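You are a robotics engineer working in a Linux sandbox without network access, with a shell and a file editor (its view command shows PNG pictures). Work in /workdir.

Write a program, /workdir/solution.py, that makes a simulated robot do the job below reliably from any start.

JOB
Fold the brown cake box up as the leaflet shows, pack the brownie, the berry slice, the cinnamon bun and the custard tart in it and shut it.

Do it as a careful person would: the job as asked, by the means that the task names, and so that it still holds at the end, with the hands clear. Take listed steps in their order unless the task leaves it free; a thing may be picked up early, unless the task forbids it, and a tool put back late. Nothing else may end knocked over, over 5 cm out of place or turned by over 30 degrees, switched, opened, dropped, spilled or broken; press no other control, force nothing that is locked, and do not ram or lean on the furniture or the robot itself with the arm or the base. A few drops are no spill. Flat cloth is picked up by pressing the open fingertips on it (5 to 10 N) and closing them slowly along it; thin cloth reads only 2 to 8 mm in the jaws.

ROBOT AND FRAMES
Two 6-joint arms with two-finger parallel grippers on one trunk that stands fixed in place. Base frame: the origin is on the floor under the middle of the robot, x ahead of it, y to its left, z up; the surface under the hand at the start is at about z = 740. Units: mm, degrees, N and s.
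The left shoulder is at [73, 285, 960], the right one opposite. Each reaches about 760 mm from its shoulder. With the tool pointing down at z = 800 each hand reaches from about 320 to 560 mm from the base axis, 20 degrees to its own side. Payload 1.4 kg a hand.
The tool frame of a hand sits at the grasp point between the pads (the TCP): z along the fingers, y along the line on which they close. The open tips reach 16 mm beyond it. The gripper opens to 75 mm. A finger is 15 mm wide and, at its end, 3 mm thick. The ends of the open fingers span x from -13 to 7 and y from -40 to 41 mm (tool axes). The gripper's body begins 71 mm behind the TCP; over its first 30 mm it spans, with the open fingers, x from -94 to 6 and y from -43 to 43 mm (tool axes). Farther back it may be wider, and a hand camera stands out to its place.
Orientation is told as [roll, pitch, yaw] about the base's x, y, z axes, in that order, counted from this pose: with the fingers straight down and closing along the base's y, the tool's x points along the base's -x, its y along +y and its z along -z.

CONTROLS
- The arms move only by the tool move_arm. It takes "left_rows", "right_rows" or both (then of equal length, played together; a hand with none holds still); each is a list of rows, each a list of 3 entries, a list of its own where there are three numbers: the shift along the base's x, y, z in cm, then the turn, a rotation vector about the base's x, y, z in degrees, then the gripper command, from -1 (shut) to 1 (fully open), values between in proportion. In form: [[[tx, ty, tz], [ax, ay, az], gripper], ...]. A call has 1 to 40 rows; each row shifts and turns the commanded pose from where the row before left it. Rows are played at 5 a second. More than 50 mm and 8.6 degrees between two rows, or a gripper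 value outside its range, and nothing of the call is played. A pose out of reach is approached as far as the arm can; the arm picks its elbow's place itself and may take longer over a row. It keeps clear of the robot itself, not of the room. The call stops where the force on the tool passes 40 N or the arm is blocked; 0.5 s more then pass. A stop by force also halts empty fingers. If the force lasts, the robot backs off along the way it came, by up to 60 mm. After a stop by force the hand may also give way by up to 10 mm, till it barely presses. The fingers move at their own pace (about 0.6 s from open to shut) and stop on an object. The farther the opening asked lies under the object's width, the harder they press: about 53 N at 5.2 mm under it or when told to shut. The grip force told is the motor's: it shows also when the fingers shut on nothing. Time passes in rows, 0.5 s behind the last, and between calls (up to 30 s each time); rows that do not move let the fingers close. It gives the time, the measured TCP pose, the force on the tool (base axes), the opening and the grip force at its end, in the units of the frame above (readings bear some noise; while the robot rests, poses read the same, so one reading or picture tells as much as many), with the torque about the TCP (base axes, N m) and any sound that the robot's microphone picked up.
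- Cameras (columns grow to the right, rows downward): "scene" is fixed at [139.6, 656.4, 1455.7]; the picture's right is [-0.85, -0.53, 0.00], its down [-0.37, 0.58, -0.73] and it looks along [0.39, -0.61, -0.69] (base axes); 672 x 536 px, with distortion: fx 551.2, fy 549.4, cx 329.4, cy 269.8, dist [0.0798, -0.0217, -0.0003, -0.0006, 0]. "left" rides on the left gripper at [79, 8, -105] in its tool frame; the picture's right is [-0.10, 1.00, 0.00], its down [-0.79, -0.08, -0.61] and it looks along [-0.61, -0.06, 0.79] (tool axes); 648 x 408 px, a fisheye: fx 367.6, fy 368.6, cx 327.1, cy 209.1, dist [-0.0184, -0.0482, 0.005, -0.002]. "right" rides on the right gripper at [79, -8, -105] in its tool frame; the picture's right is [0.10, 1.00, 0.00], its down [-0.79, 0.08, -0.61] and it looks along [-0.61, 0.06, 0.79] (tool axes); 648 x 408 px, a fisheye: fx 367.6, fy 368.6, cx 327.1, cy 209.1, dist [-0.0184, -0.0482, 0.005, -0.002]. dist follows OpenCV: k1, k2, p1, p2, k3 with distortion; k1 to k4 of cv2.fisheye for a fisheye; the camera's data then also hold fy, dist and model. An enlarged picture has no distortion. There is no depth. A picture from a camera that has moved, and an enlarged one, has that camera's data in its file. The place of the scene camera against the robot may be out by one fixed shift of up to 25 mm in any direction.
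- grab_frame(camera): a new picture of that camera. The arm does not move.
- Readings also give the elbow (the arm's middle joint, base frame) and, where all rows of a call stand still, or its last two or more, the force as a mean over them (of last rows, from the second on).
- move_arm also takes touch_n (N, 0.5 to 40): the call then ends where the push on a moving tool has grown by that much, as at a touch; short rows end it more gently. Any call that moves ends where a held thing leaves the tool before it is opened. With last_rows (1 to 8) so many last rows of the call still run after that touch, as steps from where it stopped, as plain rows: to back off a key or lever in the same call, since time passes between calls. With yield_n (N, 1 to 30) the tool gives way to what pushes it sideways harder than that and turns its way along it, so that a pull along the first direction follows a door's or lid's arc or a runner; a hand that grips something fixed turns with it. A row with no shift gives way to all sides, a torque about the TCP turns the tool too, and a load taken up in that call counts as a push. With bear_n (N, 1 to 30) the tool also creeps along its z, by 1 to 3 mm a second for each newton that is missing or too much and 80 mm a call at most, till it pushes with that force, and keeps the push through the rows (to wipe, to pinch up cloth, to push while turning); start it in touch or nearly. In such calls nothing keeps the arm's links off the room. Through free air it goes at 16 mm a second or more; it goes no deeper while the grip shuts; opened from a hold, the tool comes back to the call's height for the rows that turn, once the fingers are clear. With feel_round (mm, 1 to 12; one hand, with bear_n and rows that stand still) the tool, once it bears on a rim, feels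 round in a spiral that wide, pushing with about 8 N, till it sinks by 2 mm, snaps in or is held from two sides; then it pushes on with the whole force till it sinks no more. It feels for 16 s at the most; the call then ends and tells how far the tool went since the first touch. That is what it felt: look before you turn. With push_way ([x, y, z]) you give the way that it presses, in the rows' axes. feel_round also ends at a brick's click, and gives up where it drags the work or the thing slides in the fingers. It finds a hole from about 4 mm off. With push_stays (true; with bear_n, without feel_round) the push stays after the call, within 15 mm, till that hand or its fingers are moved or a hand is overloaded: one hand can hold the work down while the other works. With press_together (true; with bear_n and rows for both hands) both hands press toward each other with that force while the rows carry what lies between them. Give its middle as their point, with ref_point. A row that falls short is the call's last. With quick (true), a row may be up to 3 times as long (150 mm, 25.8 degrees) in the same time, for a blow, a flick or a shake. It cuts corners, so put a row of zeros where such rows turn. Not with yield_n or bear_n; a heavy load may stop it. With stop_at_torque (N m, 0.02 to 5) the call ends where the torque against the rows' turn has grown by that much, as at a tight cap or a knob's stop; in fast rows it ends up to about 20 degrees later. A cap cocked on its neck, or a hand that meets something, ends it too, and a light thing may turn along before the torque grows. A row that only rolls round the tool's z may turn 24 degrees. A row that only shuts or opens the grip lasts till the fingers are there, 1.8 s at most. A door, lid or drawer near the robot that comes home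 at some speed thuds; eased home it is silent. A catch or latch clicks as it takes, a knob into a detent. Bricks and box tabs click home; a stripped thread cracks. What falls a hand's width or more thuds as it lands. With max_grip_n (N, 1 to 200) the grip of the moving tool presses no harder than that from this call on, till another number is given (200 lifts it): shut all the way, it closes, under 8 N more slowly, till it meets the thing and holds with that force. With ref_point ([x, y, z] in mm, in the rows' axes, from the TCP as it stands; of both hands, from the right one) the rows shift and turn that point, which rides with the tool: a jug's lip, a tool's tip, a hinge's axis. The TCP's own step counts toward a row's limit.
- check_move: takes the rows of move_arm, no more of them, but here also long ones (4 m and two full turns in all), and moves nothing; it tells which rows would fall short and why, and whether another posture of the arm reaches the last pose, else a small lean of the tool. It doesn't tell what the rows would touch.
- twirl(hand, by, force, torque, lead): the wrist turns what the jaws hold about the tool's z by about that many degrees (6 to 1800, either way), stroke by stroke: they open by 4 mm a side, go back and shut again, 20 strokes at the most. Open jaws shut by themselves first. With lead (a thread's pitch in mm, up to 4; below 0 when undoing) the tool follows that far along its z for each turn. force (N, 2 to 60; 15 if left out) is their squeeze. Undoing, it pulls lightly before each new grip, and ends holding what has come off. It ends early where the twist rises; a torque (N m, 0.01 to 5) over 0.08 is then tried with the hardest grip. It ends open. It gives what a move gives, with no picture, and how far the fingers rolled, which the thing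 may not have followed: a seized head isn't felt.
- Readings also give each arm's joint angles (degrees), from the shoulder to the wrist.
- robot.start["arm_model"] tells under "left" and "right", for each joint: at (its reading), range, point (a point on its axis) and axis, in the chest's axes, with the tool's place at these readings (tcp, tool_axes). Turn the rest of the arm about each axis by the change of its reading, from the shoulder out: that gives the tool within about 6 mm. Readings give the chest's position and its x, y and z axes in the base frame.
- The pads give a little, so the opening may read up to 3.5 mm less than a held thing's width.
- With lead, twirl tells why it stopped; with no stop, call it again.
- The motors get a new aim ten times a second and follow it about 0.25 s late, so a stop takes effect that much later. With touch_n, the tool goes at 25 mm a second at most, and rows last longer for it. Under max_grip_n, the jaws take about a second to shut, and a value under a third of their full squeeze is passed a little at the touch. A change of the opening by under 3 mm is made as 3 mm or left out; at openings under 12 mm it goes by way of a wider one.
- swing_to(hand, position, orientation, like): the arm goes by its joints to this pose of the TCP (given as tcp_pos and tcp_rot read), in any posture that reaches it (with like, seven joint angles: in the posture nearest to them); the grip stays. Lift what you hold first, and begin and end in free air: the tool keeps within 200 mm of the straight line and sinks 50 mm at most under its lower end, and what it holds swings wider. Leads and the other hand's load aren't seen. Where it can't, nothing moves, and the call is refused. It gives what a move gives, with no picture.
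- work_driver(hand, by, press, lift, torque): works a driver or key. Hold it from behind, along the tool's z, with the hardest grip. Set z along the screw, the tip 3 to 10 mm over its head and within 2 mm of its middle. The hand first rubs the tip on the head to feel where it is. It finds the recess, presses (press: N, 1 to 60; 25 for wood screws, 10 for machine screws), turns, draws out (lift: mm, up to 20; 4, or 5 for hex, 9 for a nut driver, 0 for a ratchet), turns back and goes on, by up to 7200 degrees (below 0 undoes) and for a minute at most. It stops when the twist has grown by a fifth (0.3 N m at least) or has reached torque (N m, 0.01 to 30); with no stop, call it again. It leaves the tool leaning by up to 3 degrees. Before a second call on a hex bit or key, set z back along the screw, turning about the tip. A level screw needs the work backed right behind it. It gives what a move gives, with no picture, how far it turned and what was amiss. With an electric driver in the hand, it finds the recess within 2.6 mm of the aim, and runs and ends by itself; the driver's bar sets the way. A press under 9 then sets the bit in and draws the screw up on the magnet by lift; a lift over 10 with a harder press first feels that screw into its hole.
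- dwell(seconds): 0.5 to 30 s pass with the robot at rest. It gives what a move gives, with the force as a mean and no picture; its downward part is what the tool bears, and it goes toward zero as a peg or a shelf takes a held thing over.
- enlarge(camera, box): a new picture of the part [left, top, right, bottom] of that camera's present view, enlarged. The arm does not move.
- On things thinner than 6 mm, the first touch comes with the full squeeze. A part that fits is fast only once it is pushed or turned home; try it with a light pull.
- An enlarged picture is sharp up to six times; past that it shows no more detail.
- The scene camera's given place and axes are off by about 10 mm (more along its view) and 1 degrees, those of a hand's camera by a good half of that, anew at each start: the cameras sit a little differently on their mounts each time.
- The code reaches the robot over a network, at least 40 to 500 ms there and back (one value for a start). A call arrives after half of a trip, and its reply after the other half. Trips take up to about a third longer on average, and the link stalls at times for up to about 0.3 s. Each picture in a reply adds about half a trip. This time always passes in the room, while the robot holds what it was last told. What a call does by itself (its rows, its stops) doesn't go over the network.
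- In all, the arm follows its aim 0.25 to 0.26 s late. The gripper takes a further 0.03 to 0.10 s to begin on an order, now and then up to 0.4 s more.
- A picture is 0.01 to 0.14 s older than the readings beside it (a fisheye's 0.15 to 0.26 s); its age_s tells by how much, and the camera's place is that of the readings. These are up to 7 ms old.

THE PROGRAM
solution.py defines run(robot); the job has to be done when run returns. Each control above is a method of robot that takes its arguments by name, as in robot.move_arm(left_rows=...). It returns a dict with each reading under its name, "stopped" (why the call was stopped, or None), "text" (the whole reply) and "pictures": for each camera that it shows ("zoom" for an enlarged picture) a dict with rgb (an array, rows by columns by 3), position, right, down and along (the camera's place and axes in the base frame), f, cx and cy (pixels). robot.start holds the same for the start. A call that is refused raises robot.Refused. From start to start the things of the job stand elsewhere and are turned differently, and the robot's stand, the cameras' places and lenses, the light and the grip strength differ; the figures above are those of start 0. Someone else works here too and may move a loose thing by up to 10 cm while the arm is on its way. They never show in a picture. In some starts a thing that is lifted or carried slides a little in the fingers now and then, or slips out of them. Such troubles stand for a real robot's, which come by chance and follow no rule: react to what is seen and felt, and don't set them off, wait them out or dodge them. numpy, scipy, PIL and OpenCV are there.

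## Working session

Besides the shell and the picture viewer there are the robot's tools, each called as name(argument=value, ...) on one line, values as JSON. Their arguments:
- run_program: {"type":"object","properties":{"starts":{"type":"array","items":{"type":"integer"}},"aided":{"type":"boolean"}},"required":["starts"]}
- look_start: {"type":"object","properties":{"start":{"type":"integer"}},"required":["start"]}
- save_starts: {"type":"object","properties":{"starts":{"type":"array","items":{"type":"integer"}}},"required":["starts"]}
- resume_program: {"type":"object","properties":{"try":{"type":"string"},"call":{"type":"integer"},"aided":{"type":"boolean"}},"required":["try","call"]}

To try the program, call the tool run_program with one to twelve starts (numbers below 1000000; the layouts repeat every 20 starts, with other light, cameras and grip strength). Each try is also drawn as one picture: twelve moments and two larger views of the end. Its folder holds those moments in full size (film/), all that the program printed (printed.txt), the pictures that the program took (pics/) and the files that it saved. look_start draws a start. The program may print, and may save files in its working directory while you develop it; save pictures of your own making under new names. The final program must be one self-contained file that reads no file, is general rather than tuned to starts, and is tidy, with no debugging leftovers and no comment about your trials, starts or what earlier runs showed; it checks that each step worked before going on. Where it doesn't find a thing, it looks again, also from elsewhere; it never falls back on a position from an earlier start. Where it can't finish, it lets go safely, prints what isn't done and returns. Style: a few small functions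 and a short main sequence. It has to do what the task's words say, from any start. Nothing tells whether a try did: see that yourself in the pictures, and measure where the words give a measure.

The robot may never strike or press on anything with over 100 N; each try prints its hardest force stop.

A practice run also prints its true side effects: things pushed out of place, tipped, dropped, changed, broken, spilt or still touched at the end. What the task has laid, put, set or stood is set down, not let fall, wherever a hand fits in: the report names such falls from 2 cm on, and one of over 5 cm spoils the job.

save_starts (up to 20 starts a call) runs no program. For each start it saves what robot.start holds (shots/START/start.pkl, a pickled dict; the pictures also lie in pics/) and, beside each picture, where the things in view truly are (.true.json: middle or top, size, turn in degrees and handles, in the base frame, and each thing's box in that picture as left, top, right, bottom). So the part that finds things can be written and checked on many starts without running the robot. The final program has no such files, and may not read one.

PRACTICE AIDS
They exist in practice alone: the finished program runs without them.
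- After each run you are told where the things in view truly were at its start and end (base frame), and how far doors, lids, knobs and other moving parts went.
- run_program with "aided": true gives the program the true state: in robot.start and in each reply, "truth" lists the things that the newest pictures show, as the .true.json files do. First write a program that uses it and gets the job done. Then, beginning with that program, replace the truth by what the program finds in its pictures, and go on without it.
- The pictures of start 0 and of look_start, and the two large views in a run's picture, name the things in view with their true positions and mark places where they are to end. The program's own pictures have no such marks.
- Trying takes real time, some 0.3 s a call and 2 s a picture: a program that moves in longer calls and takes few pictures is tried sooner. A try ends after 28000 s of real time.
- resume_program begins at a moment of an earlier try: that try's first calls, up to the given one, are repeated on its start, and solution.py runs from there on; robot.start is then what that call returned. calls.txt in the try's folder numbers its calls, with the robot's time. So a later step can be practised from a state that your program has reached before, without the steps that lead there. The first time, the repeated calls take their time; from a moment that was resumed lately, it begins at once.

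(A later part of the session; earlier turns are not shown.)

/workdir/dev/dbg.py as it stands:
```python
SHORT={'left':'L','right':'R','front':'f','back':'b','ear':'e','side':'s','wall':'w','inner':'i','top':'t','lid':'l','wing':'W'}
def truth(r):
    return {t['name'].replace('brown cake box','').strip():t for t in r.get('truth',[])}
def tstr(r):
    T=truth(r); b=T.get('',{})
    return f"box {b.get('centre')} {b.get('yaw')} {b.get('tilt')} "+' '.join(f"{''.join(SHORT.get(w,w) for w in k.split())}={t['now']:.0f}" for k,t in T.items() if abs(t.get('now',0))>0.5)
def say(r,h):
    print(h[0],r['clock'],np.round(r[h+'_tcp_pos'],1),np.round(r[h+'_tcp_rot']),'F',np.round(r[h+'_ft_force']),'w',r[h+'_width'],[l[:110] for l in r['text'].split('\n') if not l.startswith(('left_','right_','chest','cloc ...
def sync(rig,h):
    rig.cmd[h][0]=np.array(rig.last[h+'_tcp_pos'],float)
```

```bash
cd /workdir; cat d3/survey.py d3/carry.py d3/arm.py
```

```text
# ---------------------------------------------------------------- the table

CELL = 3.0
GRID = np.stack(np.meshgrid(np.arange(100, 860, CELL), np.arange(-520, 640, CELL), [TABLE + 4], indexing='ij'), -1)[:, :, 0]


def top_view(views, grid):
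    """The colours at a grid of points, each from the nearest camera that shows it, as shares of the table's colour; else NaN."""
    colours, nearest = np.full(grid.shape, np.nan), np.full(grid.shape[:2], np.inf)
    for pic, camera in views:
        P = apply(inv(camera), grid)
        far, uv = np.linalg.norm(P, axis=2), project(pic, P)
        seen = (sample(np.pad(pic['clear'], 1).astype(np.float32), uv + 1) > 0.99) & (P[..., 2] > 0.6 * far)
        rgb = sample(pic['rgb'].astype(np.float32), uv) + 5
        plain = rgb[seen & (np.ptp(rgb, axis=2) < 0.2 * rgb.mean(2)) & (far < 1.3 * far[seen].min(initial=999) + 20)]
        if len(plain) > 200:
            use = seen & (far < nearest)
            colours[use], nearest[use] = rgb[use] / np.median(plain[plain[:, 1] >= np.percentile(plain[:, 1], 35)], axis=0), far[use]
    return colours


def frame_round(points):
    """The frame and the half sizes of the smallest rectangle round points on the table."""
    middle, size, turn = cv2.minAreaRect(points[:, :2].astype(np.float32))
    return pose([*middle, TABLE], rot(Z, turn)), np.array(size) / 2


def leaflet_in(P):
    """The leaflet as a solid: it leans back from the straight edge that it shows to the robot."""
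    ways = [rot(Z, a) @ X for a in range(-50, 51)]
    way = max(ways, key=lambda way: np.sum(P @ way < np.percentile(P @ way, 1) + 15))
    frame = pose(TABLE * Z + (np.percentile(P @ way, 1) - 5) * way, np.column_stack([way, np.cross(Z, way), Z]))
    x, y, _ = apply(inv(frame), P).T
    return block([0, y[x < 30].min() - 15, -50], [150, y[x < 30].max() + 15, 290], frame @ pose(R=rot(Y, 15)))


def table_edge_in(light, bare, start):
    """The x, toward the robot from start, where the brightness first changes all along y."""
    change = cv2.dilate(np.nan_to_num(np.abs(light[2:] - light[:-2])), np.ones((5, 1), np.uint8))
    counted, x = (bare & grown(np.isfinite(light), -2))[1:-1], GRID[1:-1, 0, 0]
    share = ((change > 0.07) & counted).sum(1) / (counted.sum(1) + 40)
    return x[(x < start) & (share > 0.5)].max(initial=GRID[0, 0, 0]) - 5


def furnish(rig, views):
    """Finds the leaflet, the slate and the table's edge in pictures of the table."""
    colours, box = top_view(views, GRID), rig.belief.box()
    light, warmth = np.log(colours.mean(2)), np.log(colours[..., 0] / colours[..., 2])
    local = np.dstack([apply(inv(box), GRID)[..., :2], np.ones(light.shape + (2,))])
    blank = np.any([(local @ planes.T).max(2) < 12 for planes, _, _ in SHAPES.values()], axis=0)
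    vivid, dark = grown((np.ptp(colours, axis=2) > 0.3 * colours.max(2)) & ~blank, -2), (light < -0.45) & ~blank
    slates = [p for p in patches(grown(grown(dark | grown(vivid, 3), -4), 4)) if 1500 < p.sum() < 7000 and (p & dark).sum() > 0.3 * p.sum()]
    if not slates:
        raise Trouble('the slate is not found')
    slate = max(slates, key=lambda p: (p & vivid).sum())
    rig.slate, half = frame_round(GRID[slate])
    rig.food = [block([*-half, 0], [*half, 9], rig.slate), block([*(12 - half), 0], [*(half - 12), 35], rig.slate)]
    paper = grown(grown((light + 4 * warmth > 0.22) & ~blank & ~grown(slate, 5) & (GRID[..., 0] > box[0, 3]), -5), 5)
    paper = max(patches(paper), key=lambda p: (p & vivid).sum(), default=paper)
    if paper.sum() > 500:
        rig.leaflet = [leaflet_in(GRID[paper])]
    rig.table_edge = table_edge_in(light, ~blank & ~grown(slate, 3), box[0, 3] - 40)
    return colours, slate, paper  # DEBUG


def table_views(rig):
    """Goes over the table with the hand cameras; gives each picture with its camera's pose, and whether it showed the box."""
    for hand, x, y, turn in (('left', 370, 260, -90), ('left', 370, 450, -90), ('left', 370, 80, -90), ('right', 370, -80, -75), ('right', 400, -280, 0)):
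        if hand not in rig.busy:
            park(rig, OTHER[hand])
            travel(rig, hand, ik(hand, pose([x, y, TABLE + 225], rot(Z, turn) @ DOWN)), 75)
            found = rig.look(hand, shifted=0, spans=(0, 130) if rig.belief.spread('box')[0] < 50 else (250,))
            yield rig.view, found


def survey(rig):
    rig.look('left', spans=(250,))
    views, found = zip(*table_views(rig))
    if not any(found):
        raise Trouble('the box is not found')
    furnish(rig, views)
    print('edge', rig.table_edge, 'slate', untwist(rig.slate)[[0, 1, 5]], len(rig.leaflet), found, bstr(rig.belief))  # DEBUG


def view_tracks(middle, bearing, box, angles):
    for turn, height in product((0, 20, -20, 40, -40), (215, 185)):
        way = rot(Z, bearing + turn) @ X
        yield (turn, height), [[(box @ tool_pose([0, middle, height] - 105 * way, -Z, -way), 75)]]


def inspect(rig):
    """Looks down on the box, from one side after another, till its place and its creases are known."""
    belief, seen = rig.belief, False
    on_lid = set(belief.unsure()) & set(family('back')) or belief.angles()['lid'] > 15
    for view in ((130, 0), (130, 50), (100, -50)) if on_lid else ((0, -90), (0, 0), (0, 70)):
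        tracks = partial(view_tracks, *view)
        room, key, _ = roomiest(choices(rig, 'left', tracks), other_arm(rig, 'left'))
        if room > 0:
            go_to(rig, 'left', tracks, key)
            seen = rig.look('left', shifted=0 if seen else 10) or seen
            for crease, angle in belief.angles().items():
                belief.loosen(crease, 8 * (angle > 10 and not seen))
        if seen and not belief.unsure():
            break
    if not seen:
        belief.loosen('box', [60, 60, 0, 0, 0, 15])
        if not any(found for _, found in table_views(rig)):
            raise Trouble('the box is lost')
    compare(belief)  # DEBUG


def past(rig, crease, angle):
    return lambda: rig.belief.angles()[crease] > angle and crease not in rig.belief.unsure()


def until(rig, task, done, step, tries=5):
    """Tries a step, and looks at the box after each try, till it is done."""
    for attempt in range(tries):
        if done():
            return
        try:
            step(attempt)
        except Trouble as trouble:
            print(f'Another try to {task}: {trouble}.')
            for hand in SIDE:
                withdraw(rig, hand)
        inspect(rig)
    if not done():
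        raise Trouble(f'could not {task}')


# ---------------------------------------------------------------- shifting the box

HOME = (395, 190, 0)


def tipped(box, grasp, most):
    """The part in which a hand tips the box forward, over its front crease."""
    return [(above(box, min(2, a / 5)) @ hinge([0, -91.5, 0], X, a) @ grasp, 0) for a in np.linspace(0, most, 12 if most else 1)]


def carry_tracks(goal, tip, box, angles):
    for lean, s, v, c in product((20, 30, 10, 0) if tip else (0, 20, -20), (-1, 1), (-35,) if tip else (25, -25), (-1, 1)):
        if angles['side', s] > 55:
            grasp = folded({('side', s): min(88, angles['side', s])})['side', s] @ tool_pose([s * 110, v, 1.5], rot(Z, s * lean) @ (-s * X), c * Y)
            yield (lean, s, v, c), ([(back(box @ grasp, 70), 60), (box @ grasp, 60)], [(B @ grasp, 0) for B in between(box, goal, 8)],
                                    tipped(goal, grasp, tip), [(goal @ grasp, 40), (back(goal @ grasp, 70), 40)])


def pinch(rig, hand, force=200):
    """Shuts a hand on card."""
    rig.grip(hand, 0, max_grip_n=force, wait=3 if force > 100 else 10)
    if rig.width(hand) < 1.2:
        raise Trouble(f'the {hand} hand missed the card')


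def slide(rig, hand, goal):
    """Slides the box, which that hand holds, to a new place. Gives the hand's pose in the box's frame."""
    belief = rig.belief
    now = belief.box()
    grasp, far = inv(now) @ rig.tool(hand), np.linalg.norm(untwist(inv(now) @ goal))
    belief.mean[belief.at['box']] = untwist(goal)
    belief.loosen('box', np.array([1, 1, 0, 0, 0, 0.4]) * min(8, far / 4))
    follow(rig, hand, [(B @ grasp, 0) for B in between(now, goal, 8)], -1.5 * Z, step=15, turn=3, wait=1)
    return grasp


def carry(rig, goal, tip=0):
    """The left hand slides the box to a place by a side wall, and there tips it forward by that much."""
    tracks = partial(carry_tracks, goal, tip)
    come, *_, leave = approach(rig, 'left', tracks, choose(rig, 'left', tracks, PANELS))
    follow(rig, 'left', come, step=20)
    pinch(rig, 'left')
    arc = tipped(goal, slide(rig, 'left', goal), tip)
    if tip:
        rig.belief.expect('front', 0.4 * tip, 10)
        follow(rig, 'left', arc + arc[::-1], step=15, turn=5)
    rig.grip('left', 40, wait=2)
    follow(rig, 'left', leave, step=20)


def room_for(rig, hand, steps, moving, box=None):
    """The room that a hand has for all of these steps' tracks."""
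    arm = balls(OTHER[hand], PARK[OTHER[hand]], 0)
    return min(roomiest(choices(rig, hand, tracks, moving, box), arm)[0] for tracks in steps)


def drag_tracks(goal, box, angles):
    for turn, lean in product(range(0, 360, 45), (0, 20)):
        way = rot(Z, turn) @ X
        grasp = tool_pose([0, 20, CARD], -Z - np.tan(np.radians(lean)) * way, way)
        yield (turn, lean), ([(above(box @ grasp, 110), 60), (box @ grasp, 60)], [(B @ grasp, 60) for B in between(box, goal, 6)], [(above(goal @ grasp, 80), 60)])


def drag(rig, goal):
    """The left hand presses on the floor of the box and slides it to a place."""
    tracks = partial(drag_tracks, goal)
    come, way, leave = approach(rig, 'left', tracks, choose(rig, 'left', tracks))
    follow(rig, 'left', [(above(come[-1][0], 5), 60)], step=20)
    press(rig, 'left', come[-1][0], -16 * Z)
    sunk = (rig.tool('left') - come[-1][0])[2, 3]
    rig.belief.mean[rig.belief.at['box']] = untwist(goal)
    rig.belief.loosen('box', [25, 25, 0, 0, 0, 6])
    follow(rig, 'left', [(above(T, sunk), width) for T, width in way], 6 * unit((way[-1][0] - way[0][0])[:3, 3]) - 16 * Z, step=10)
    follow(rig, 'left', leave, step=20)


def make_room(rig, steps, moving, usual=HOME):
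    """Brings the box to where the left hand has room for these steps, unless it has that here."""
    belief, work = rig.belief, partial(room_for, rig, 'left', steps, moving)

    def worth(box):
        return min(work(box), standing_room(rig, box, belief.angles()) + 15, 115 - np.linalg.norm(box[:2, 3] - usual[:2]))

    if worth(belief.box()) < 15:
        move, goal = carry, best_place(rig, usual, work)
        if room_for(rig, 'left', [partial(carry_tracks, goal, 0)], PANELS) < 5:
            move, goal = drag, best_place(rig, (*usual[:2], untwist(belief.box())[5]), work, turn=0)
        if worth(goal) > worth(belief.box()) + 4:
            move(rig, goal)
            inspect(rig)


# ---------------------------------------------------------------- the arms

SIDE = {'left': 1, 'right': -1}
OTHER = {'left': 'right', 'right': 'left'}
LOW, HIGH = np.array([-148, -88, 2, -88, 2, -118.0]), np.array([173, 118, 175, 88, 178, 118.0])
STIFFNESS = np.array([4000, 6000, 6000, 350, 330, 200.0])  # N mm a degree
UPPER, FORE, CRANK, WRIST = 264.0, 245.0, 60.0, 74.0
TCP = np.array([44.0, 0, 166.3])


def chain(hand, q):
    """The tool's pose, and a point and the axis of each joint."""
    s, q = SIDE[hand], np.radians(q)
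    e = np.array([np.cos(q[0]), -s * np.sin(q[0]), 0])
    n, foot = np.array([-e[1], e[0], 0]), np.array([60.0, 300.0 * s, 960.0])
    upper, fore, crank, d, up = (np.sin(a) * e + np.cos(a) * Z for a in (q[1], q[1] + q[2], q[1] + q[2] - np.pi / 2, q[1:4].sum(), q[1:4].sum() - np.pi / 2))
    shoulder = foot + 20 * e
    elbow = shoulder + UPPER * upper
    wrist = elbow + FORE * fore + CRANK * crank
    centre, b = wrist + WRIST * d, s * (q[4] - np.pi / 2)
    z = np.cos(b) * d + np.sin(b) * n
    y0 = np.cos(b) * n - np.sin(b) * d
    y, x = np.cos(q[5]) * y0 - s * np.sin(q[5]) * up, -np.cos(q[5]) * up - s * np.sin(q[5]) * y0
    R = np.column_stack([x, y, z])
    return pose(centre + R @ TCP, R), np.array([foot, shoulder, elbow, wrist, centre, centre]), np.array([-s * Z, n, n, n, s * up, -s * z])


def fk(hand, q):
    return chain(hand, q)[0]


def ik(hand, T):
    """The joint angles for a pose of the tool; NaN where it is out of reach."""
    s, R = SIDE[hand], T[:3, :3]
    w = T[:3, 3] - R @ TCP - [60, 300 * s, 960]
    turn = np.arctan2(w[1], w[0])
    e, n = np.array([np.cos(turn), np.sin(turn), 0]), np.array([-np.sin(turn), np.cos(turn), 0])
    pitch, b = np.arctan2(-R[2, 2], R[:, 2] @ e), np.arcsin(np.clip(R[:, 2] @ n, -1, 1))
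    pitch += 2 * np.pi * (pitch < -2)
    d, up = np.cos(pitch) * e - np.sin(pitch) * Z, np.sin(pitch) * e + np.cos(pitch) * Z
    r, h = (w - WRIST * d) @ e - 20, w[2] - WRIST * d[2]
    far, fore = np.hypot(r, h), np.hypot(FORE, CRANK)
    if not 30 < far < UPPER + fore - 1:
        return np.full(6, np.nan)
    a1 = np.arctan2(h, r) + np.arccos((UPPER**2 + far**2 - fore**2) / (2 * UPPER * far))
    a2 = np.arctan2(h - UPPER * np.sin(a1), r - UPPER * np.cos(a1)) - np.arctan2(CRANK, FORE)
    roll = np.arctan2(R[:, 1] @ up, R[:, 1] @ (np.cos(b) * n - np.sin(b) * d))
    return np.degrees([-s * turn, np.pi / 2 - a1, a1 - a2, pitch + a2, np.pi / 2 + s * b, -s * roll])


def torques(hand, q, force, at):
    """Joint torques (N mm) for a force at a point of the tool."""
    T, points, axes = chain(hand, q)
    return np.cross(axes, apply(T, at) - points) @ force


def hand_balls(hand, width):
    """Balls (x, y, z, radius) that cover the gripper, in the tool's frame."""
    finger = np.array([[0, 1.5, 12, 5], [-6, 2.5, 0, 9], [-8, 4, -18, 12], [-6, 9, -40, 14], [-30, 7, -38, 13], [-8, 11, -60, 16], [-38, 10, -60, 15], [-70, 8, -64, 14]])
    half = np.vstack([finger + [0, width / 2, 0, 0], [[x, 28, -88, 24] for x in (-12, -45, -78)]])
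    middle = [[-44, 0, z, 33] for z in (-115, -145, -170)] + [[-88, 0, -115, 22], [79, 8 * SIDE[hand], -108, 22], [45, 0, -125, 12], [12, 0, -135, 12]]
    return np.vstack([half, half * [1, -1, 1, 1], middle])


def balls(hand, q, width):
    """Balls that cover the gripper and the arm, in the base frame."""
    T, (_, shoulder, elbow, wrist, centre, _), axes = chain(hand, q)
    b, up = hand_balls(hand, width), SIDE[hand] * axes[4]
    b[:, :3] = apply(T, b[:, :3])
    links = [centre + 45 * up, (centre + wrist) / 2 + 25 * up, *np.linspace(wrist, elbow, 6), *np.linspace(elbow, shoulder, 5)[1:4]]
    return np.vstack([b, np.c_[links, [36, 34, 40] + [42] * 8]])


def gap(a, b):
    return (np.linalg.norm(a[:, None, :3] - b[None, :, :3], axis=2) - a[:, None, 3] - b[None, :, 3]).min()


def block(low, high, T=np.eye(4)):
    """A block as a solid: nine bounding planes."""
    return np.vstack([np.c_[np.eye(3), np.negative(high)], np.c_[-np.eye(3), low]])[np.arange(9) % 6] @ inv(T)


BODY = [block([-100, -440, 772], [170, 440, 846]), block([0, 240, 838], [120, 360, 1000]), block([0, -360, 838], [120, -240, 1000])]
CHEST = np.array([[x, y, 825, 22] for x in range(0, 151, 25) for y in range(-425, 426, 25)])


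def clearance(b, solids):
    """The least distance between balls and solids."""
    return ((np.reshape(solids, (-1, 9, 4)) @ np.c_[b[:, :3], np.ones(len(b))].T).max(1) - b[:, 3]).min(initial=999)


def margin(q):
    """Degrees to the nearest end of a joint's range."""
    return np.nan_to_num(np.minimum(q - LOW, HIGH - q).min(), nan=-99)
```

```bash
cd /workdir; cat d3/lid.py d3/flaps.py d3/close.py d3/e2.py
```

```text
# ---------------------------------------------------------------- the lid

LIFT_LID = [[(305, 80, 0, -35), (300, 9, 0, -35)], [(252, 9, 0, -35)],
            [(x, z, 0, -35) for x, z in ((236, 18), (222, 65), (191, 110), (150, 146), (108, 167), (65, 176), (15, 176), (-18, 171))],
            [(40, 175, 0, -35), (130, 170, 0, -35), (220, 130, 0, -40)]]
LIFT_BACK = [[(265, 75, 0, -50), (200, 25, 0, -55)], [(36, 24, 0, -50)],
             [(*behind(a, 38), 0, tilt) for a, tilt in ((45, -50), (60, -45), (75, -38), (90, -32), (113, -30))], [(60, 50, 0, -35), (120, 110, 0, -35)]]


def grip_tracks(box, angles):
    """Takes the front wall from above."""
    for lean, u, c in product((30, 40), (0, -30), (-1, 1)):
        T = box @ tool_pose([u, -88, 22], rot(Y, -lean) @ -Z, c * X)
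        yield (lean, u, c), [[(back(T, 75), 36), (T, 36)]]


def bear_down(rig):
    """The hand that holds the front wall presses the middle of the floor on the table."""
    T = rig.belief.box() @ rig.grasp
    at = apply(inv(rig.grasp), [0, -15, 0])
    rig.go('right', above(T, (rig.tool('right') - T)[2, 3]), force=-10 * Z, at=at, step=8)
    press(rig, 'right', T, -17 * Z, at)


def take_box(rig, usual, work):
    """The right hand takes the box by its front wall and slides it to a place with room by work(box)."""
    if 'right' not in rig.busy:
        rig.grip_key = choose(rig, 'right', grip_tracks)
        follow(rig, 'right', approach(rig, 'right', grip_tracks, rig.grip_key)[0], step=20)
        pinch(rig, 'right')
        rig.busy.add('right')
    park(rig, 'left')
    rig.grasp = slide(rig, 'right', best_place(rig, usual, lambda box: min(work(box), holding(rig, box)[0]), 13))


def holding(rig, box):
    """(room, key, balls) of the right arm as it holds the box at this place."""
    return first_best(choices(rig, 'right', lambda *state: [(rig.grip_key, dict(grip_tracks(*state))[rig.grip_key])], PANELS, box), 0)


def hold_box(rig, steps, usual):
    """Holds the box down at a place where the left hand has room for these steps."""
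    if 'right' not in rig.busy or work_room(rig, steps, None) < 8:
        take_box(rig, usual, partial(work_room, rig, steps))
        bear_down(rig)


def shift_box(rig, usual, work):
    take_box(rig, usual, work)
    withdraw(rig, 'right')


def work_room(rig, steps, box):
    arm = holding(rig, box)[2]
    return -np.inf if arm is None else min(roomiest(choices(rig, 'left', tracks, family('back'), box), arm)[0] for tracks in steps)


def lift(rig, crease, parts, attempt):
    """The right hand tips the lid off the table; the left fingertips go under it and sweep it up."""
    belief, tracks = rig.belief, stances(rig, 'left', 'back', (0, -30), (20, 35, 5, -10), parts)
    hold_box(rig, [tracks], (390, 130, 5))
    come, under, sweep, leave = approach(rig, 'left', tracks, choose(rig, 'left', tracks, family('back')))
    rig.grasp = inv(belief.box()) @ rig.tool('right')
    follow(rig, 'left', come, step=20)
    follow(rig, 'right', [(belief.box() @ hinge([0, -93, 0], X, a) @ rig.grasp, 0) for a in (0, 6, 12)], -4 * Z, turn=3)
    follow(rig, 'left', under, step=12)
    follow(rig, 'right', [(belief.box() @ rig.grasp, 0)], -8 * Z, turn=3)
    bear_down(rig)
    belief.expect(crease, 35 if crease == 'lid' else 20, 15)
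    belief.loosen('lid' if crease == 'back' else 'back', 6)
    follow(rig, 'left', sweep, step=12)
    print('  lifted %.0f %.0f' % (tang('back'), tang('lid')))  # DEBUG
    follow(rig, 'left', leave, step=20)


def fold_wing(rig, name, attempt):
    roll, fork = partial(roll_tracks, name, (135,)), partial(fork_tracks, name)
    flat = rig.belief.angles()[name] < (42, 61)[attempt % 2]
    hold_box(rig, [roll, fork] if flat else [fork], (430, 170, 0) if name[1] < 0 else (375, 140, 30))
    roll_flap(rig, name, roll) if flat else squeeze_flap(rig, name)


def tuck_tracks(box, angles):
    """Pinches the tuck, and lowers the lid as it turns the tuck about its crease."""
    for low, lean, c in product((38, 28), (40, 20), (-1, 1)):
        def at(a, f):
            lowered = {'back': angles['back'] * (1 - f) + 3 * f, 'lid': angles['lid'] * (1 - f) + low * f, 'tuck': a}
            return box @ folded({**angles, **lowered})['tuck'] @ tool_pose([0, 329, 1.5], rot(Z, lean) @ -Y, c * X)

        now = angles['tuck'] + 15
        yield (low, lean, c), ([(back(at(now, 0), 70), 70), (at(now, 0), 70)], [(at(a, f), 0) for a, f in zip(np.linspace(now, 118, 10), np.linspace(0, 1, 10))],
                               [(at(a, f), 0) for a, f in zip(np.linspace(118, 62, 7), np.linspace(1, 0.2, 7))], [(at(62, 0.2), 40), (back(at(62, 0.2), 70), 40)])


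def fold_tuck(rig, attempt):
    hold_box(rig, [tuck_tracks], (400, 170, 0))
    roll_flap(rig, 'tuck', tuck_tracks)


def raise_lid(rig):
    until(rig, 'raise the lid', past(rig, 'lid', 35), partial(lift, rig, 'lid', LIFT_LID))
    until(rig, 'raise the back wall', past(rig, 'back', 17), partial(lift, rig, 'back', LIFT_BACK))


def fold_lid_flaps(rig):
    for name in ('wing', -1), ('wing', 1):
        until(rig, 'fold a wing in', past(rig, name, 87), partial(fold_wing, rig, name), 7)
    until(rig, 'fold the tuck in', past(rig, 'tuck', 50), partial(fold_tuck, rig))


# ---------------------------------------------------------------- ears and wings

def flap_pose(name, r, z, lean, c):
    """The tool's pose on the flat blank, pointing along a flap's crease, r out from it and z inward of the card."""
    _, at, axis, _ = PANELS[name]
    way, station = (-name[1] * X, 120) if name[0] == 'ear' else (-Y, 282)
    out = np.cross(Z, axis)
    return tool_pose([*at, CARD / 2] - station * way + r * out + z * Z, rot(np.cross(way, out), lean) @ way, c * out)


def roll_tracks(name, mosts, box, angles):
    """Pinches a flap, turns it about its crease and back to where it will rest, and lets go."""
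    carrier, radius = (('side', name[1]), 46) if name[0] == 'ear' else ('back', 32)
    for most, ahead, raised, lean, c in product(mosts, (12, 30), (0, 20, -15) if carrier == 'back' else (0, -8), (0, -20, 15, -35), (-1, 1)):
        def at(a, f=1):
            return box @ folded({**angles, carrier: angles[carrier] + raised * f, name: a})[name] @ flap_pose(name, radius + 2 * c, 0, lean, c)

        now, rest = angles[name] + ahead, 0.6 * most - 6
        yield (most, ahead, raised, lean, c), (
            [(back(at(now, 0), 50), 62), (at(now, 0), 62)], [(at(a, min(1, i / 6)), 0) for i, a in enumerate(np.linspace(now, most, 13))],
            [(at(a, f), 0) for a, f in zip(np.linspace(most, rest, 7), np.linspace(1, 0, 7))], [(at(rest, 0), 28), (back(at(rest, 0), 50), 28)])


def fork_tracks(name, box, angles):
    """Straddles the lid, clear of the tuck, and sweeps a wing down on it, going on for the arms' give."""
    for lean, c in product((0, -25, 25), (-1, 1)):
        def at(r, inside, outside, out=0):
            return back(box @ folded(angles)['lid'] @ flap_pose(name, r + 6 * c, (inside - outside) / 2, lean, c), out), inside + outside

        yield (lean, c), ([at(12, 40, 28, 75), at(50, 34, 28, 45), at(50, 30, 28)], [at(18, 32, 28), at(-1, 34, 26), at(-19, 31, 16), at(-34, 22, 11)],
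                          [at(-28, 44, 20), at(12, 48, 20), at(37, 48, 20), at(37, 48, 20, 45), at(12, 40, 28, 75)])


def reach_flap(rig, name, tracks):
    """Brings the open left hand to a flap; gives the rest of its track."""
    moving = family(wall_of(name))
    come, *rest = approach(rig, 'left', tracks, choose(rig, 'left', tracks, moving))
    follow(rig, 'left', come, step=20)
    for crease in moving:
        rig.belief.loosen(crease, 12 if PANELS[crease][0] == name else {'back': 7, 'lid': 7, 'tuck': 4.5}.get(crease, 1.5))
    now = rig.belief.angles()[name]
    rig.belief.expect(name, (now + 95) / 2, abs(95 - now) / 4 + 6)
    return rest


def roll_flap(rig, name, tracks, force=0):
    turn, unturn, leave = reach_flap(rig, name, tracks)
    pinch(rig, 'left')
    follow(rig, 'left', turn[:-3], -min(force, 10) * Z, step=12, turn=6)
    follow(rig, 'left', turn[-3:], -force * Z, step=12, turn=6)
    print('  rolled %.0f w%.1f' % (tang(name), rig.width('left')), rig.push('left').round())  # DEBUG
    follow(rig, 'left', unturn, step=12)
    rig.grip('left', leave[0][1], wait=2)
    follow(rig, 'left', leave, step=20)


def squeeze_flap(rig, name):
    sweep, leave = reach_flap(rig, name, partial(fork_tracks, name))
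    follow(rig, 'left', sweep, step=8)
    pinch(rig, 'left', 30)
    print('  squeezed %.0f w%.1f' % (tang(name), rig.width('left')))  # DEBUG
    rig.grip('left', leave[0][1], max_grip_n=200, wait=2)
    follow(rig, 'left', leave, step=15)


def fold_ear(rig, name, attempt):
    tracks = partial(roll_tracks, name, (166,) if rig.belief.angles()[name] > 45 else (166, 120))
    make_room(rig, [tracks], family(wall_of(name)))
    roll_flap(rig, name, tracks, 10)


def fold_ears(rig):
    for name in product(['ear'], (-1, 1), (1, -1)):
        until(rig, 'fold an ear in', past(rig, name, 85), partial(fold_ear, rig, name), 7)


# ---------------------------------------------------------------- shutting the box

SHUT_BACK = [[(150, 70, 0, -55, 1), (100, 10, 0, -55, 1)], [(40, 8, 0, -55, 1), (0, 40, 0, -55, 1)],
             [(85, 30, 75, -63, 1), (0, 39, 75, -63, 1), (-2, 41, 75, -26, 1), (3, 41, 75, -12, 1)]]
SHUT_FRONT = [[(45, 95, 0, -30), (25, 32, 0, -50)], [(3, 30, 0, -50), (45, 95, 0, -30), (-20, 72, 0, -20), (-30, 56, 0, -10)]]


def shut_tracks(rig, hand):
    return stances(rig, hand, *(('back', (0,), (20, 35, 5, -10), SHUT_BACK) if hand == 'left' else ('front', (0,), (20, 35, 5), SHUT_FRONT)))


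def shut_plan(rig, box=None):
    return roomiest_pair(*(choices(rig, hand, shut_tracks(rig, hand), families(('back', 'front')), box) for hand in SIDE))


def come_to(rig, hand, crease, key):
    follow(rig, hand, approach(rig, hand, shut_tracks(rig, hand), key)[0], step=20)
    rig.busy.add(hand)
    return Stance(rig, hand, rig.belief.box(), crease, *key)


def lower_lid(rig, left, right):
    """The left hand pushes the back wall up against the right fingertips: first shut, and then open, to tip the lid over the box."""
    start = rig.belief.angles()['back'] - 4
    right.go(right.stop(3, 30, 0, -50, force=(-2, 0)))
    arc = [left.stop(*behind(a, r), 0, -55, 1, push * np.subtract(behind(a, 0, -1), (0, 1.5)))
           for a, r, push in ((start, 65, 0), (start, 46, 0), (max(start, 40), 44, 2), (60, 42, 3), (76, 41, 4), (98, 40, 6))]
    left.go(*arc, *arc[-2:1:-1], left.stop(85, 30, 0, -55, 1), step=7)
    TRACE[:] = ['   ']; trace(rig, left, right)  # DEBUG
    left.go(left.stop(*SHUT_BACK[2][0]), wait=3)
    for crease, angle, spread in (('back', 87, 3), ('lid', 72, 8), ('tuck', rig.belief.angles()['tuck'], 3)):
        rig.belief.expect(crease, angle, spread)
    left.go(*[left.stop(x, z, 75, -63, 1, (-push, 0)) for x, z, push in ((45, 34, 0), (20, 39, 3), (-2, 39, 6))], step=6)
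    trace(rig, left, right)  # DEBUG
    left.go(left.stop(-2, 40, 75, -26, 1, (-6, 0)), step=8, turn=3)
    trace(rig, left, right)  # DEBUG
    left.go(left.stop(3, 41, 75, -26, 1), step=4)
    trace(rig, left, right); print(*TRACE)  # DEBUG
    right.go(right.stop(30, 30, 0, -50), right.stop(60, 70, 0, -40), right.stop(45, 130, 0, -25), step=15)
    if not rig.look('right', shifted=6):
        raise Trouble('the right hand does not see the box')
    compare(rig.belief)  # DEBUG


def tuck_in(rig, left, right, deeper):
    """The right fingertips bend the tuck back, the left hand lowers it behind the front wall, and the right one presses the lid home."""
    TRACE[:] = ['   ']  # DEBUG
    slope = 180 - rig.belief.angles()['back'] - rig.belief.angles()['lid']
    high = 29 + 3 * slope
    right.go(right.stop(30, high + 12, 0, -35), right.stop(0, high + 8, 0, -35), step=10)
    for x, z, push, lower in ((-15, high + 2, 3, slope), (-25, high - 2, 5, slope), (-24, 68, 5, 11), (-20, 63, 4, 7), (10, 64, 0, 7), (20, 80, 0, 2)):
        rig.play({'right': [right.stop(x - deeper * (push > 3), z, 0, -35, force=(-push, 0))],
                  'left': [left.stop(3, 41, 75, slope - lower - 26, 1, (-push, 0))]}, step=5, turn=2)
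        trace(rig, left, right)  # DEBUG
    left.go(left.stop(25, 70, 75, -25, 1), left.stop(60, 120, 75, -25, 1), step=10)
    right.go(right.stop(15, 110, 0, -20), right.stop(-30, 110), right.stop(-30, 90), step=12)
    for _ in range(2):
        rig.play({'right': [(rig.command['right'], 0)]}, wait=15, bear_n=10, push_way=[0, 0, -1])
        rig.command['right'] = rig.reading('right')
        trace(rig, left, right)  # DEBUG
    print(*TRACE)  # DEBUG
    right.go(right.stop(-25, right.tip()[1] + 12, 0, -10), right.stop(-10, 130, 0, -10), step=5)


def shut_lid(rig, attempt):
    if shut_plan(rig)[0] < 10:
        shift_box(rig, (390, 130, 5), lambda box: shut_plan(rig, box)[0])
    keys = needs_room(shut_plan(rig))
    right, left = come_to(rig, 'right', 'front', keys[1]), come_to(rig, 'left', 'back', keys[0])
    likely = (('back', 48, 9), ('lid', 52, 9), ('tuck', 62, 6))
    try:
        lower_lid(rig, left, right)
        tuck_in(rig, *(Stance(rig, s.hand, rig.belief.box(), s.crease, 0, s.c, s.lean) for s in (left, right)), (0, 5, 9)[attempt % 3])
        likely = (('back', 75, 14), ('lid', 78, 14), ('tuck', 72, 5))
    finally:
        rig.busy.clear()
        for crease, angle, spread in likely:
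            rig.belief.expect(crease, angle, spread)


def is_shut(rig):
    angles = rig.belief.angles()
    return past(rig, 'back', 80)() and past(rig, 'lid', 178 - angles['back'])()


def shut_box(rig):
    rig.food = [block([-95, -95, 0], [95, 95, 10], rig.slate)]
    until(rig, 'shut the lid', partial(is_shut, rig), partial(shut_lid, rig), 6)


def trial(rig):
    if stage(rig, 'a'):
        survey(rig)
        raise_sides(rig)
    if stage(rig, 'b'):
        fold_ears(rig)
    if stage(rig, 'c'):
        raise_front(rig)
    if stage(rig, 'd'):
        raise_lid(rig)
    if stage(rig, 'e'):
        fold_lid_flaps(rig)
    if stage(rig, 'f'):
        pack_cakes(rig)
    if stage(rig, 'g'):
        shut_box(rig)
    stage(rig, 'h')
```

```bash
cd /workdir; for s in 51 43; do echo "#### $s"; sed -n '/== mark d/,$p' runs/085_start$s/trace.txt | cut -c1-200; done; cat d3/dbg.py
```

```text
#### 51
== mark d call 345 848s T[379 154 742 4.0 front=90 ear+-=90 side+=89 rim=81 inner=98 side-=89]
  room 12 (30, 0, -1)
  place room 11 [390. 130.  13.]
  room 40 (0, 1, 5)
  lifted -0 103
     lid=43/43 
  lifted 90 28
     back=38/90 lid=48/48 
== mark e call 377 936s T[390 123 741 14.0 rim=83 ear--=90 back=90 ear-+=90 lid=48]
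  place room 10 [410. 145.   0.]
  room 11 (135, 12, -15, 0, 1)
  rolled 129 w2.7 [-4. -2. -0.]
     back=34/38 lid=37/36 tuck=0/-15 wing-=67/67 
  room 10 (0, 1)
  squeezed 118 w20.7
     back=31/38 lid=51/50 tuck=-13/-12 
  squeezed 172 w4.8
  ! 1032 ["left hand out of reach: row 1 (row 1: the arm can't take that pose from this posture; short by 0.0 mm and 4.0 degrees)"]
     back=30/38 wing-=83/98 
  squeezed 172 w6.5
     back=28/38 wing-=101/102 
  place room 11 [375. 140.  38.]
  room 39 (135, 12, 0, 0, -1)
  v435 left 30/101 B[400 139 736.4 39.2 front=89 rim=82 inner=98 back=27 lid=49 tuck=-11 side-=88 ear--=90 ear-+=87 wing-=102 side+=89 ear+-=90 ear++=92] T[385 149 763 38.0 tilt3 back=28 ear-+=88 wing
  v436 left 18/314 B[471 183 736.4 13.3 ] T[385 149 763 38.0 tilt3 ]
Another try to fold a wing in: the left hand does not see the box.
     back=28/34 
  room 11 (40, 0, -1)
  place room 11 [375. 140.  38.]
  room 39 (135, 12, 0, 0, -1)
  v451 left 47/109 B[382 135 736.1 38.0 ] T[375 141 741 38.0 inner=96 back=33]
  v452 left 11/116 B[388 157 736.1 22.7 ] T[375 141 741 38.0 ]
Another try to fold a wing in: the left hand does not see the box.
     back=29/34 
  room 11 (40, 0, -1)
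  place room 11 [375. 140.  38.]
  room 39 (135, 12, 0, 0, -1)
  v467 left 33/112 B[382 135 736.1 36.8 ] T[377 138 741 38.0 ]
  v468 left 13/187 B[404 176 736.0 5.0 ] T[377 138 741 38.0 ]
Another try to fold a wing in: the left hand does not see the box.
     back=29/34 lid=47/47 
  room 11 (40, 0, -1)
  place room 11 [375. 140.  38.]
  room 39 (135, 12, 0, 0, -1)
  v483 left 52/114 B[380 135 736.0 37.5 back=30 lid=47] T[374 140 741 38.0 ]
  v484 left 10/174 B[399 182 736.0 6.6 ] T[374 140 741 38.0 ]
Another try to fold a wing in: the left hand does not see the box.
     
  room 11 (40, 0, -1)
  place room 11 [375. 140.  38.]
  room 39 (135, 12, 0, 0, -1)
  v499 left 46/116 B[378 137 736.0 37.7 ] T[373 142 741 38.0 ]
  v500 left 11/113 B[381 156 736.1 23.9 ] T[373 142 741 38.0 ]
Another try to fold a wing in: the left hand does not see the box.
     
  room 11 (40, 0, -1)
  place room 11 [375. 140.  38.]
  room 39 (135, 12, 0, 0, -1)
  v514 left 45/114 B[380 138 736.0 37.5 ] T[374 143 741 38.0 ]
  v515 left 9/173 B[398 179 736.0 10.1 ] T[374 143 741 38.0 ]
Another try to fold a wing in: the left hand does not see the box.
  ! 1333 ['left hand out of reach: row 10 (row 10: joint 4 at its end (1 is at the shoulder); short by 4.0 mm and 0.0 degrees)']
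     
  room 11 (40, 0, -1)
  place room 11 [375. 140.  38.]
  room 39 (135, 12, 0, 0, -1)
  v530 left 55/124 B[380 139 736.0 37.5 ] T[374 144 741 38.0 ]
  v531 left 48/124 B[381 140 735.9 37.6 ] T[374 144 741 38.0 ]
Another try to fold a wing in: the left hand does not see the box.
  ! 1379 ['left hand out of reach: row 10 (row 10: joint 4 at its end (1 is at the shoulder); short by 8.0 mm and 0.0 degrees)']
     
CRASH Trouble('could not fold a wing in') [('fold_lid_flaps', 1512), ('until', 1049)] T[375 145 741 38.0 ]
#### 43
== mark d call 328 790s T[392 156 742 4.0 side-=90 front=90 rim=81 ear--=90 ear+-=90 inner=98]
  room 13 (30, 0, -1)
  place room 12 [390. 130.   5.]
  room 44 (0, 1, 20)
  lifted -0 103
     lid=42/42 
  lifted 90 26
     back=42/90 lid=52/52 ear-+=86/90 
== mark e call 360 875s T[401 132 741 5.0 back=90 rim=83 ear-+=90 lid=52]
  place room 4 [430. 145.  16.]
  room 7 (135, 30, 0, 15, -1)
  ! 927 ['left hand out of reach: row 37 (row 37: joint 6 at its end (1 is at the shoulder); short by 10.0 mm and 2.0 degrees)']
  ! 929 ['left hand out of reach: row 1 (row 1: joint 6 at its end (1 is at the shoulder); short by 9.0 mm and 2.0 degrees)']
Another try to fold a wing in: the left hand missed the card.
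  ! 933 ['left hand out of reach: row 3 (row 3: joint 4, 6 at its end (1 is at the shoulder); short by 5.0 mm and 0.0 degrees)']
  v372 left 7/132 B[429 147 737.3 15.9 front=89 rim=82 inner=98 back=42 lid=52 side-=89 ear--=90 ear-+=86 wing-=47 side+=90 ear+-=90 ear++=89] T[478 168 763 38.0 tilt13 back=25 ear-+=86 lid=45]
  v373 left 46/122 B[464 184 737.3 42.1 wing-=6] T[478 168 763 38.0 tilt13 ]
CRASH Trouble('the box is lost') [('fold_lid_flaps', 1512), ('until', 1047), ('inspect', 1028)] T[478 168 763 38.0 tilt13 ]


import pickle
np.set_printoptions(precision=1, suppress=True, linewidth=200)
LOG = []
import builtins
OUT = []
def print(*a):
    OUT.append(' '.join(map(str, a)))
TRUE = {}
NAMES = {'front wall': 'front', 'wall top': 'rim', 'inner wall': 'inner', 'back wall': 'back', 'lid': 'lid', 'lid flap': 'tuck'}
for _n, _s in (('left', -1), ('right', 1)):
    NAMES.update({_n + ' side': ('side', _s), _n + ' front ear': ('ear', _s, -1), _n + ' back ear': ('ear', _s, 1), _n + ' lid wing': ('wing', _s)})
def short(k): return k if isinstance(k, str) else k[0] + ''.join('-+'[s > 0] for s in k[1:])
def take(r):
    for t in r.get('truth') or []:
        n = t['name'].replace('brown cake box', '').strip()
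        TRUE[NAMES.get(n, n or 'box')] = t
def tang(k): return TRUE.get(k, {}).get('now', np.nan)
def tstr(r=None):
    if r: take(r)
    b = TRUE.get('box', {})
    return 'T[%s %s%s %s]' % (' '.join('%.0f' % v for v in b.get('centre', [])), b.get('yaw'), ' tilt%s' % b['tilt'] if b.get('tilt') else '', changed('T', {k: t['now'] for k, t in TRUE.items() if 'now' in t}))
SEEN = {}
def changed(kind, d):
    out = [(k, a) for k, a in d.items() if abs(a - SEEN.get((kind, k), 0)) > 2]
    SEEN.update({(kind, k): a for k, a in out})
    return ' '.join('%s=%.0f' % (short(k), a) for k, a in out)
def bstr(b, m=None):
    x = (b.mean if m is None else m)[b.at['box']]
    return 'B[%.0f %.0f %.1f %.1f %s]' % (*x[:3], x[5], changed('B', b.angles(m)))
def compare(b):
    out = [(k, a) for k, a in b.angles().items() if abs(a - SEEN.get(('C', k), 0)) > 3 or abs(a - tang(k)) > 4]
    SEEN.update({('C', k): a for k, a in out})
    x, t = b.mean[b.at['box']], TRUE.get('box', {})
    off = np.r_[x[:2], x[5]] - [*t.get('centre', [0, 0])[:2], t.get('yaw', 0)]
    print('    ', *['%s=%.0f/%.0f' % (short(k), a, tang(k)) for k, a in out], *['?' + short(k) for k in b.unsure()], '' if np.abs(off * [1, 1, 4]).max() < 18 else 'OFF %s' % off.round())
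def note(rig, ways):
    take(rig.last)
    odd = [re.sub(r' \(the readings.*|; the commanded pose is now the measured one|, approached as far as the arm can| on the tool passed its limit| \((left|right) hand\)', '', l)[:130] for l in rig.last['text'].split('\n') if not l.startswith(('left_', 'right_', 'chest', 'clock', 'stops so')) and 'joints allow' not in l and 'left the tool' not in l]
    if odd: print('  ! %.0f' % rig.last['clock'], odd)
    LOG.append({'r': {k: v for k, v in rig.last.items() if k != 'pictures'}, 'cmd': dict(rig.command)})
def noted(rig, name, pic, camera, belief, span):
    mean, (matched, sought) = belief.mean, belief.score
    take(rig.last)
    im = pic['rgb'].copy()
    i, uv, n, outline = visible_edges(pic, rig.belief.places(mean, camera))
    for p, o in zip(uv, outline): cv2.circle(im, tuple((p * 8).astype(int).tolist()), 8, (0, 255, 255) if o else (255, 0, 0), -1, cv2.LINE_AA, 3)
    k = len(LOG); cv2.imwrite('v%03d_%s.jpg' % (k, name), im[:, :, ::-1])
    LOG.append({'r': {k: v for k, v in rig.last.items() if k != 'pictures'}, 'pic': {k: v for k, v in pic.items() if k not in ('grey', 'brown', 'clear')}, 'cam': name, 'mean': mean, 'prior': (rig.belief.mean.copy(), rig.belief.cov.copy()), 'clear': np.packbits(pic['clear']), 'span': span, 'score': belief.score, 'mount': dict(rig.mount), 'told': rig.told, 'true': dict(TRUE)})
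    if VERBOSE or sought > 40 and matched < 0.5 * sought and rig.slate is not None: print('  v%03d %s %d/%d' % (k, name, matched, sought), bstr(rig.belief, mean), tstr())
def noted_cakes(views, labels, cakes):
    k = len(LOG); pic, cam = views[-1]
    LOG.append({'r': LOG[-1]['r'], 'cakes': cakes, 'cmd': None, 'views': [({a: v for a, v in p.items() if a not in ('grey', 'brown', 'clear')}, np.packbits(p['clear']), c) for p, c in views], 'true': dict(TRUE)})
    im = pic['rgb'].copy()
    for name, C in cakes.items():
        s = CAKES[name]
        P = np.array([[a * s[0] / 2, b * s[1] / 2, 22] for a, b in ((1, 1), (1, -1), (-1, -1), (-1, 1))]) if len(s) > 1 else np.array([[27 * np.cos(a), 27 * np.sin(a), 22] for a in np.arange(0, 6.3, 0.3)])
        cv2.polylines(im, [(project(pic, apply(inv(cam) @ C, P)) * 8).astype(np.int32)], True, (0, 255, 255), 1, cv2.LINE_AA, 3)
    cv2.imwrite('c%03d.jpg' % k, im[:, :, ::-1])
def trace(rig, l, r):
    TRACE.append('| L%d,%d %d R%d,%d %d: %.0f/%.0f/%.0f%s' % (*l.tip(1), l.push()[0], *r.tip(), r.push()[0], tang('back'), tang('lid'), tang('tuck'), ' TILT%s' % TRUE['box']['tilt'] if TRUE['box'].get('tilt') else ''))
def snap(rig, *names):
    rig.robot.grab_frame(camera='left'); rig.robot.grab_frame(camera='scene'); rig.robot.enlarge(camera='scene', box=[190, 30, 390, 190]); fine(*names); tell(rig, 'left')
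def in_box():
    b = TRUE['box']; T = inv(pose(b['centre'], rot(Z, b['yaw'])))
    print('    true:', *['%s %s %.0f%s' % (n[:3], apply(T, TRUE[n]['centre']).round().astype(int), TRUE[n]['yaw'] - b['yaw'], ' TILT%s' % TRUE[n]['tilt'] if TRUE[n].get('tilt') else '') for n in CAKES if n in TRUE])
VERBOSE = False
SAID = [None]
def said(*a):
    if a[1:] != SAID[0]: print(*a)
    SAID[0] = a[1:]
def tell(rig, hand, what=''):
    r = rig.last
    print('  ' + what, apply(inv(rig.belief.box()) @ rig.tool(hand), TIP).round(), 'w%.1f/%.0f' % (r[hand + '_width'], r[hand + '_gripper_force']), 'F', (rig.push(hand) @ rig.belief.box()[:3, :3]).round(), tstr())
def fine(*names): print('     ', ' '.join('%s=%.1f' % (short(k), tang(k)) for k in names))
def tips(rig, h):
    T = inv(rig.belief.box()) @ rig.tool(h); w = rig.width(h)
    return np.round(apply(T, [[0, -w / 2, 16], [0, w / 2, 16]]), 1)
def say(rig, h, what=''):
    r = rig.last
    print(what, '%.0fs' % r['clock'], h[0], *tips(rig, h), 'w%.1f/%.0fN' % (r[h + '_width'], r[h + '_gripper_force']), 'F', np.round(-np.array(r[h + '_ft_force']) @ rig.belief.box()[:3, :3]), tstr())
class Counted:
    def __init__(s, robot, n): s.r, s.n, s.start, s.Refused = robot, n, robot.start, robot.Refused
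    def __getattr__(s, k):
        def f(**kw):
            out = getattr(s.r, k)(**kw); s.n += 1; take(out); return out
        return f
def mark(rig, name):
    d = {k: v for k, v in rig.__dict__.items() if k not in ('robot', 'belief', 'last', 'view')}
    pickle.dump({'rig': d, 'belief': rig.belief.__dict__, 'last': {k: v for k, v in rig.last.items() if k != 'pictures'}, 'n': rig.robot.n, 'name': name, 'true': TRUE}, open('mark_%s.pkl' % name, 'wb'))
    print('== mark', name, 'call', rig.robot.n, '%.0fs' % rig.last['clock'], tstr())
STAGE = [None]
def stage(rig, name):
    """True if this stage is to be run."""
    if STAGE[0] in (None, name):
        STAGE[0] = None; mark(rig, name); return True
    return False
def run(robot):
    take(robot.start)
    if 'RESUME' in globals():
        import base64, zlib
        d = pickle.loads(zlib.decompress(base64.b64decode(RESUME)))
        rig = Rig.__new__(Rig); rig.clicks = 0; rig.__dict__.update(d['rig']); f = rig.__dict__.pop('furniture', None); rig.__dict__.update(dict(food=f[:1], leaflet=f[1:], cakes={}) if f else {}); rig.belief = Belief(); rig.belief.__dict__.update(d['belief'])
        rig.last, rig.robot, STAGE[0] = d['last'], Counted(robot, d['n']), d['name']; TRUE.update(d['true'])
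    else: rig = Rig(Counted(robot, 0))
    try: trial(rig)
    except Exception as e:
        import traceback; print('CRASH', repr(e), [(f.name, f.lineno) for f in traceback.extract_tb(e.__traceback__)][2:], tstr())
    finally:
        pickle.dump(LOG, open('log.pkl', 'wb')); open('trace.txt', 'w').write('\n'.join(OUT) + '\n')
        builtins.print(*[' '.join(l.split()[2:6:3]) for l in OUT if l.startswith('==')], '|', sum(l.startswith('Another') for l in OUT), 'retries', *[l[:200] for l in OUT if l.startswith('CRASH')])
```

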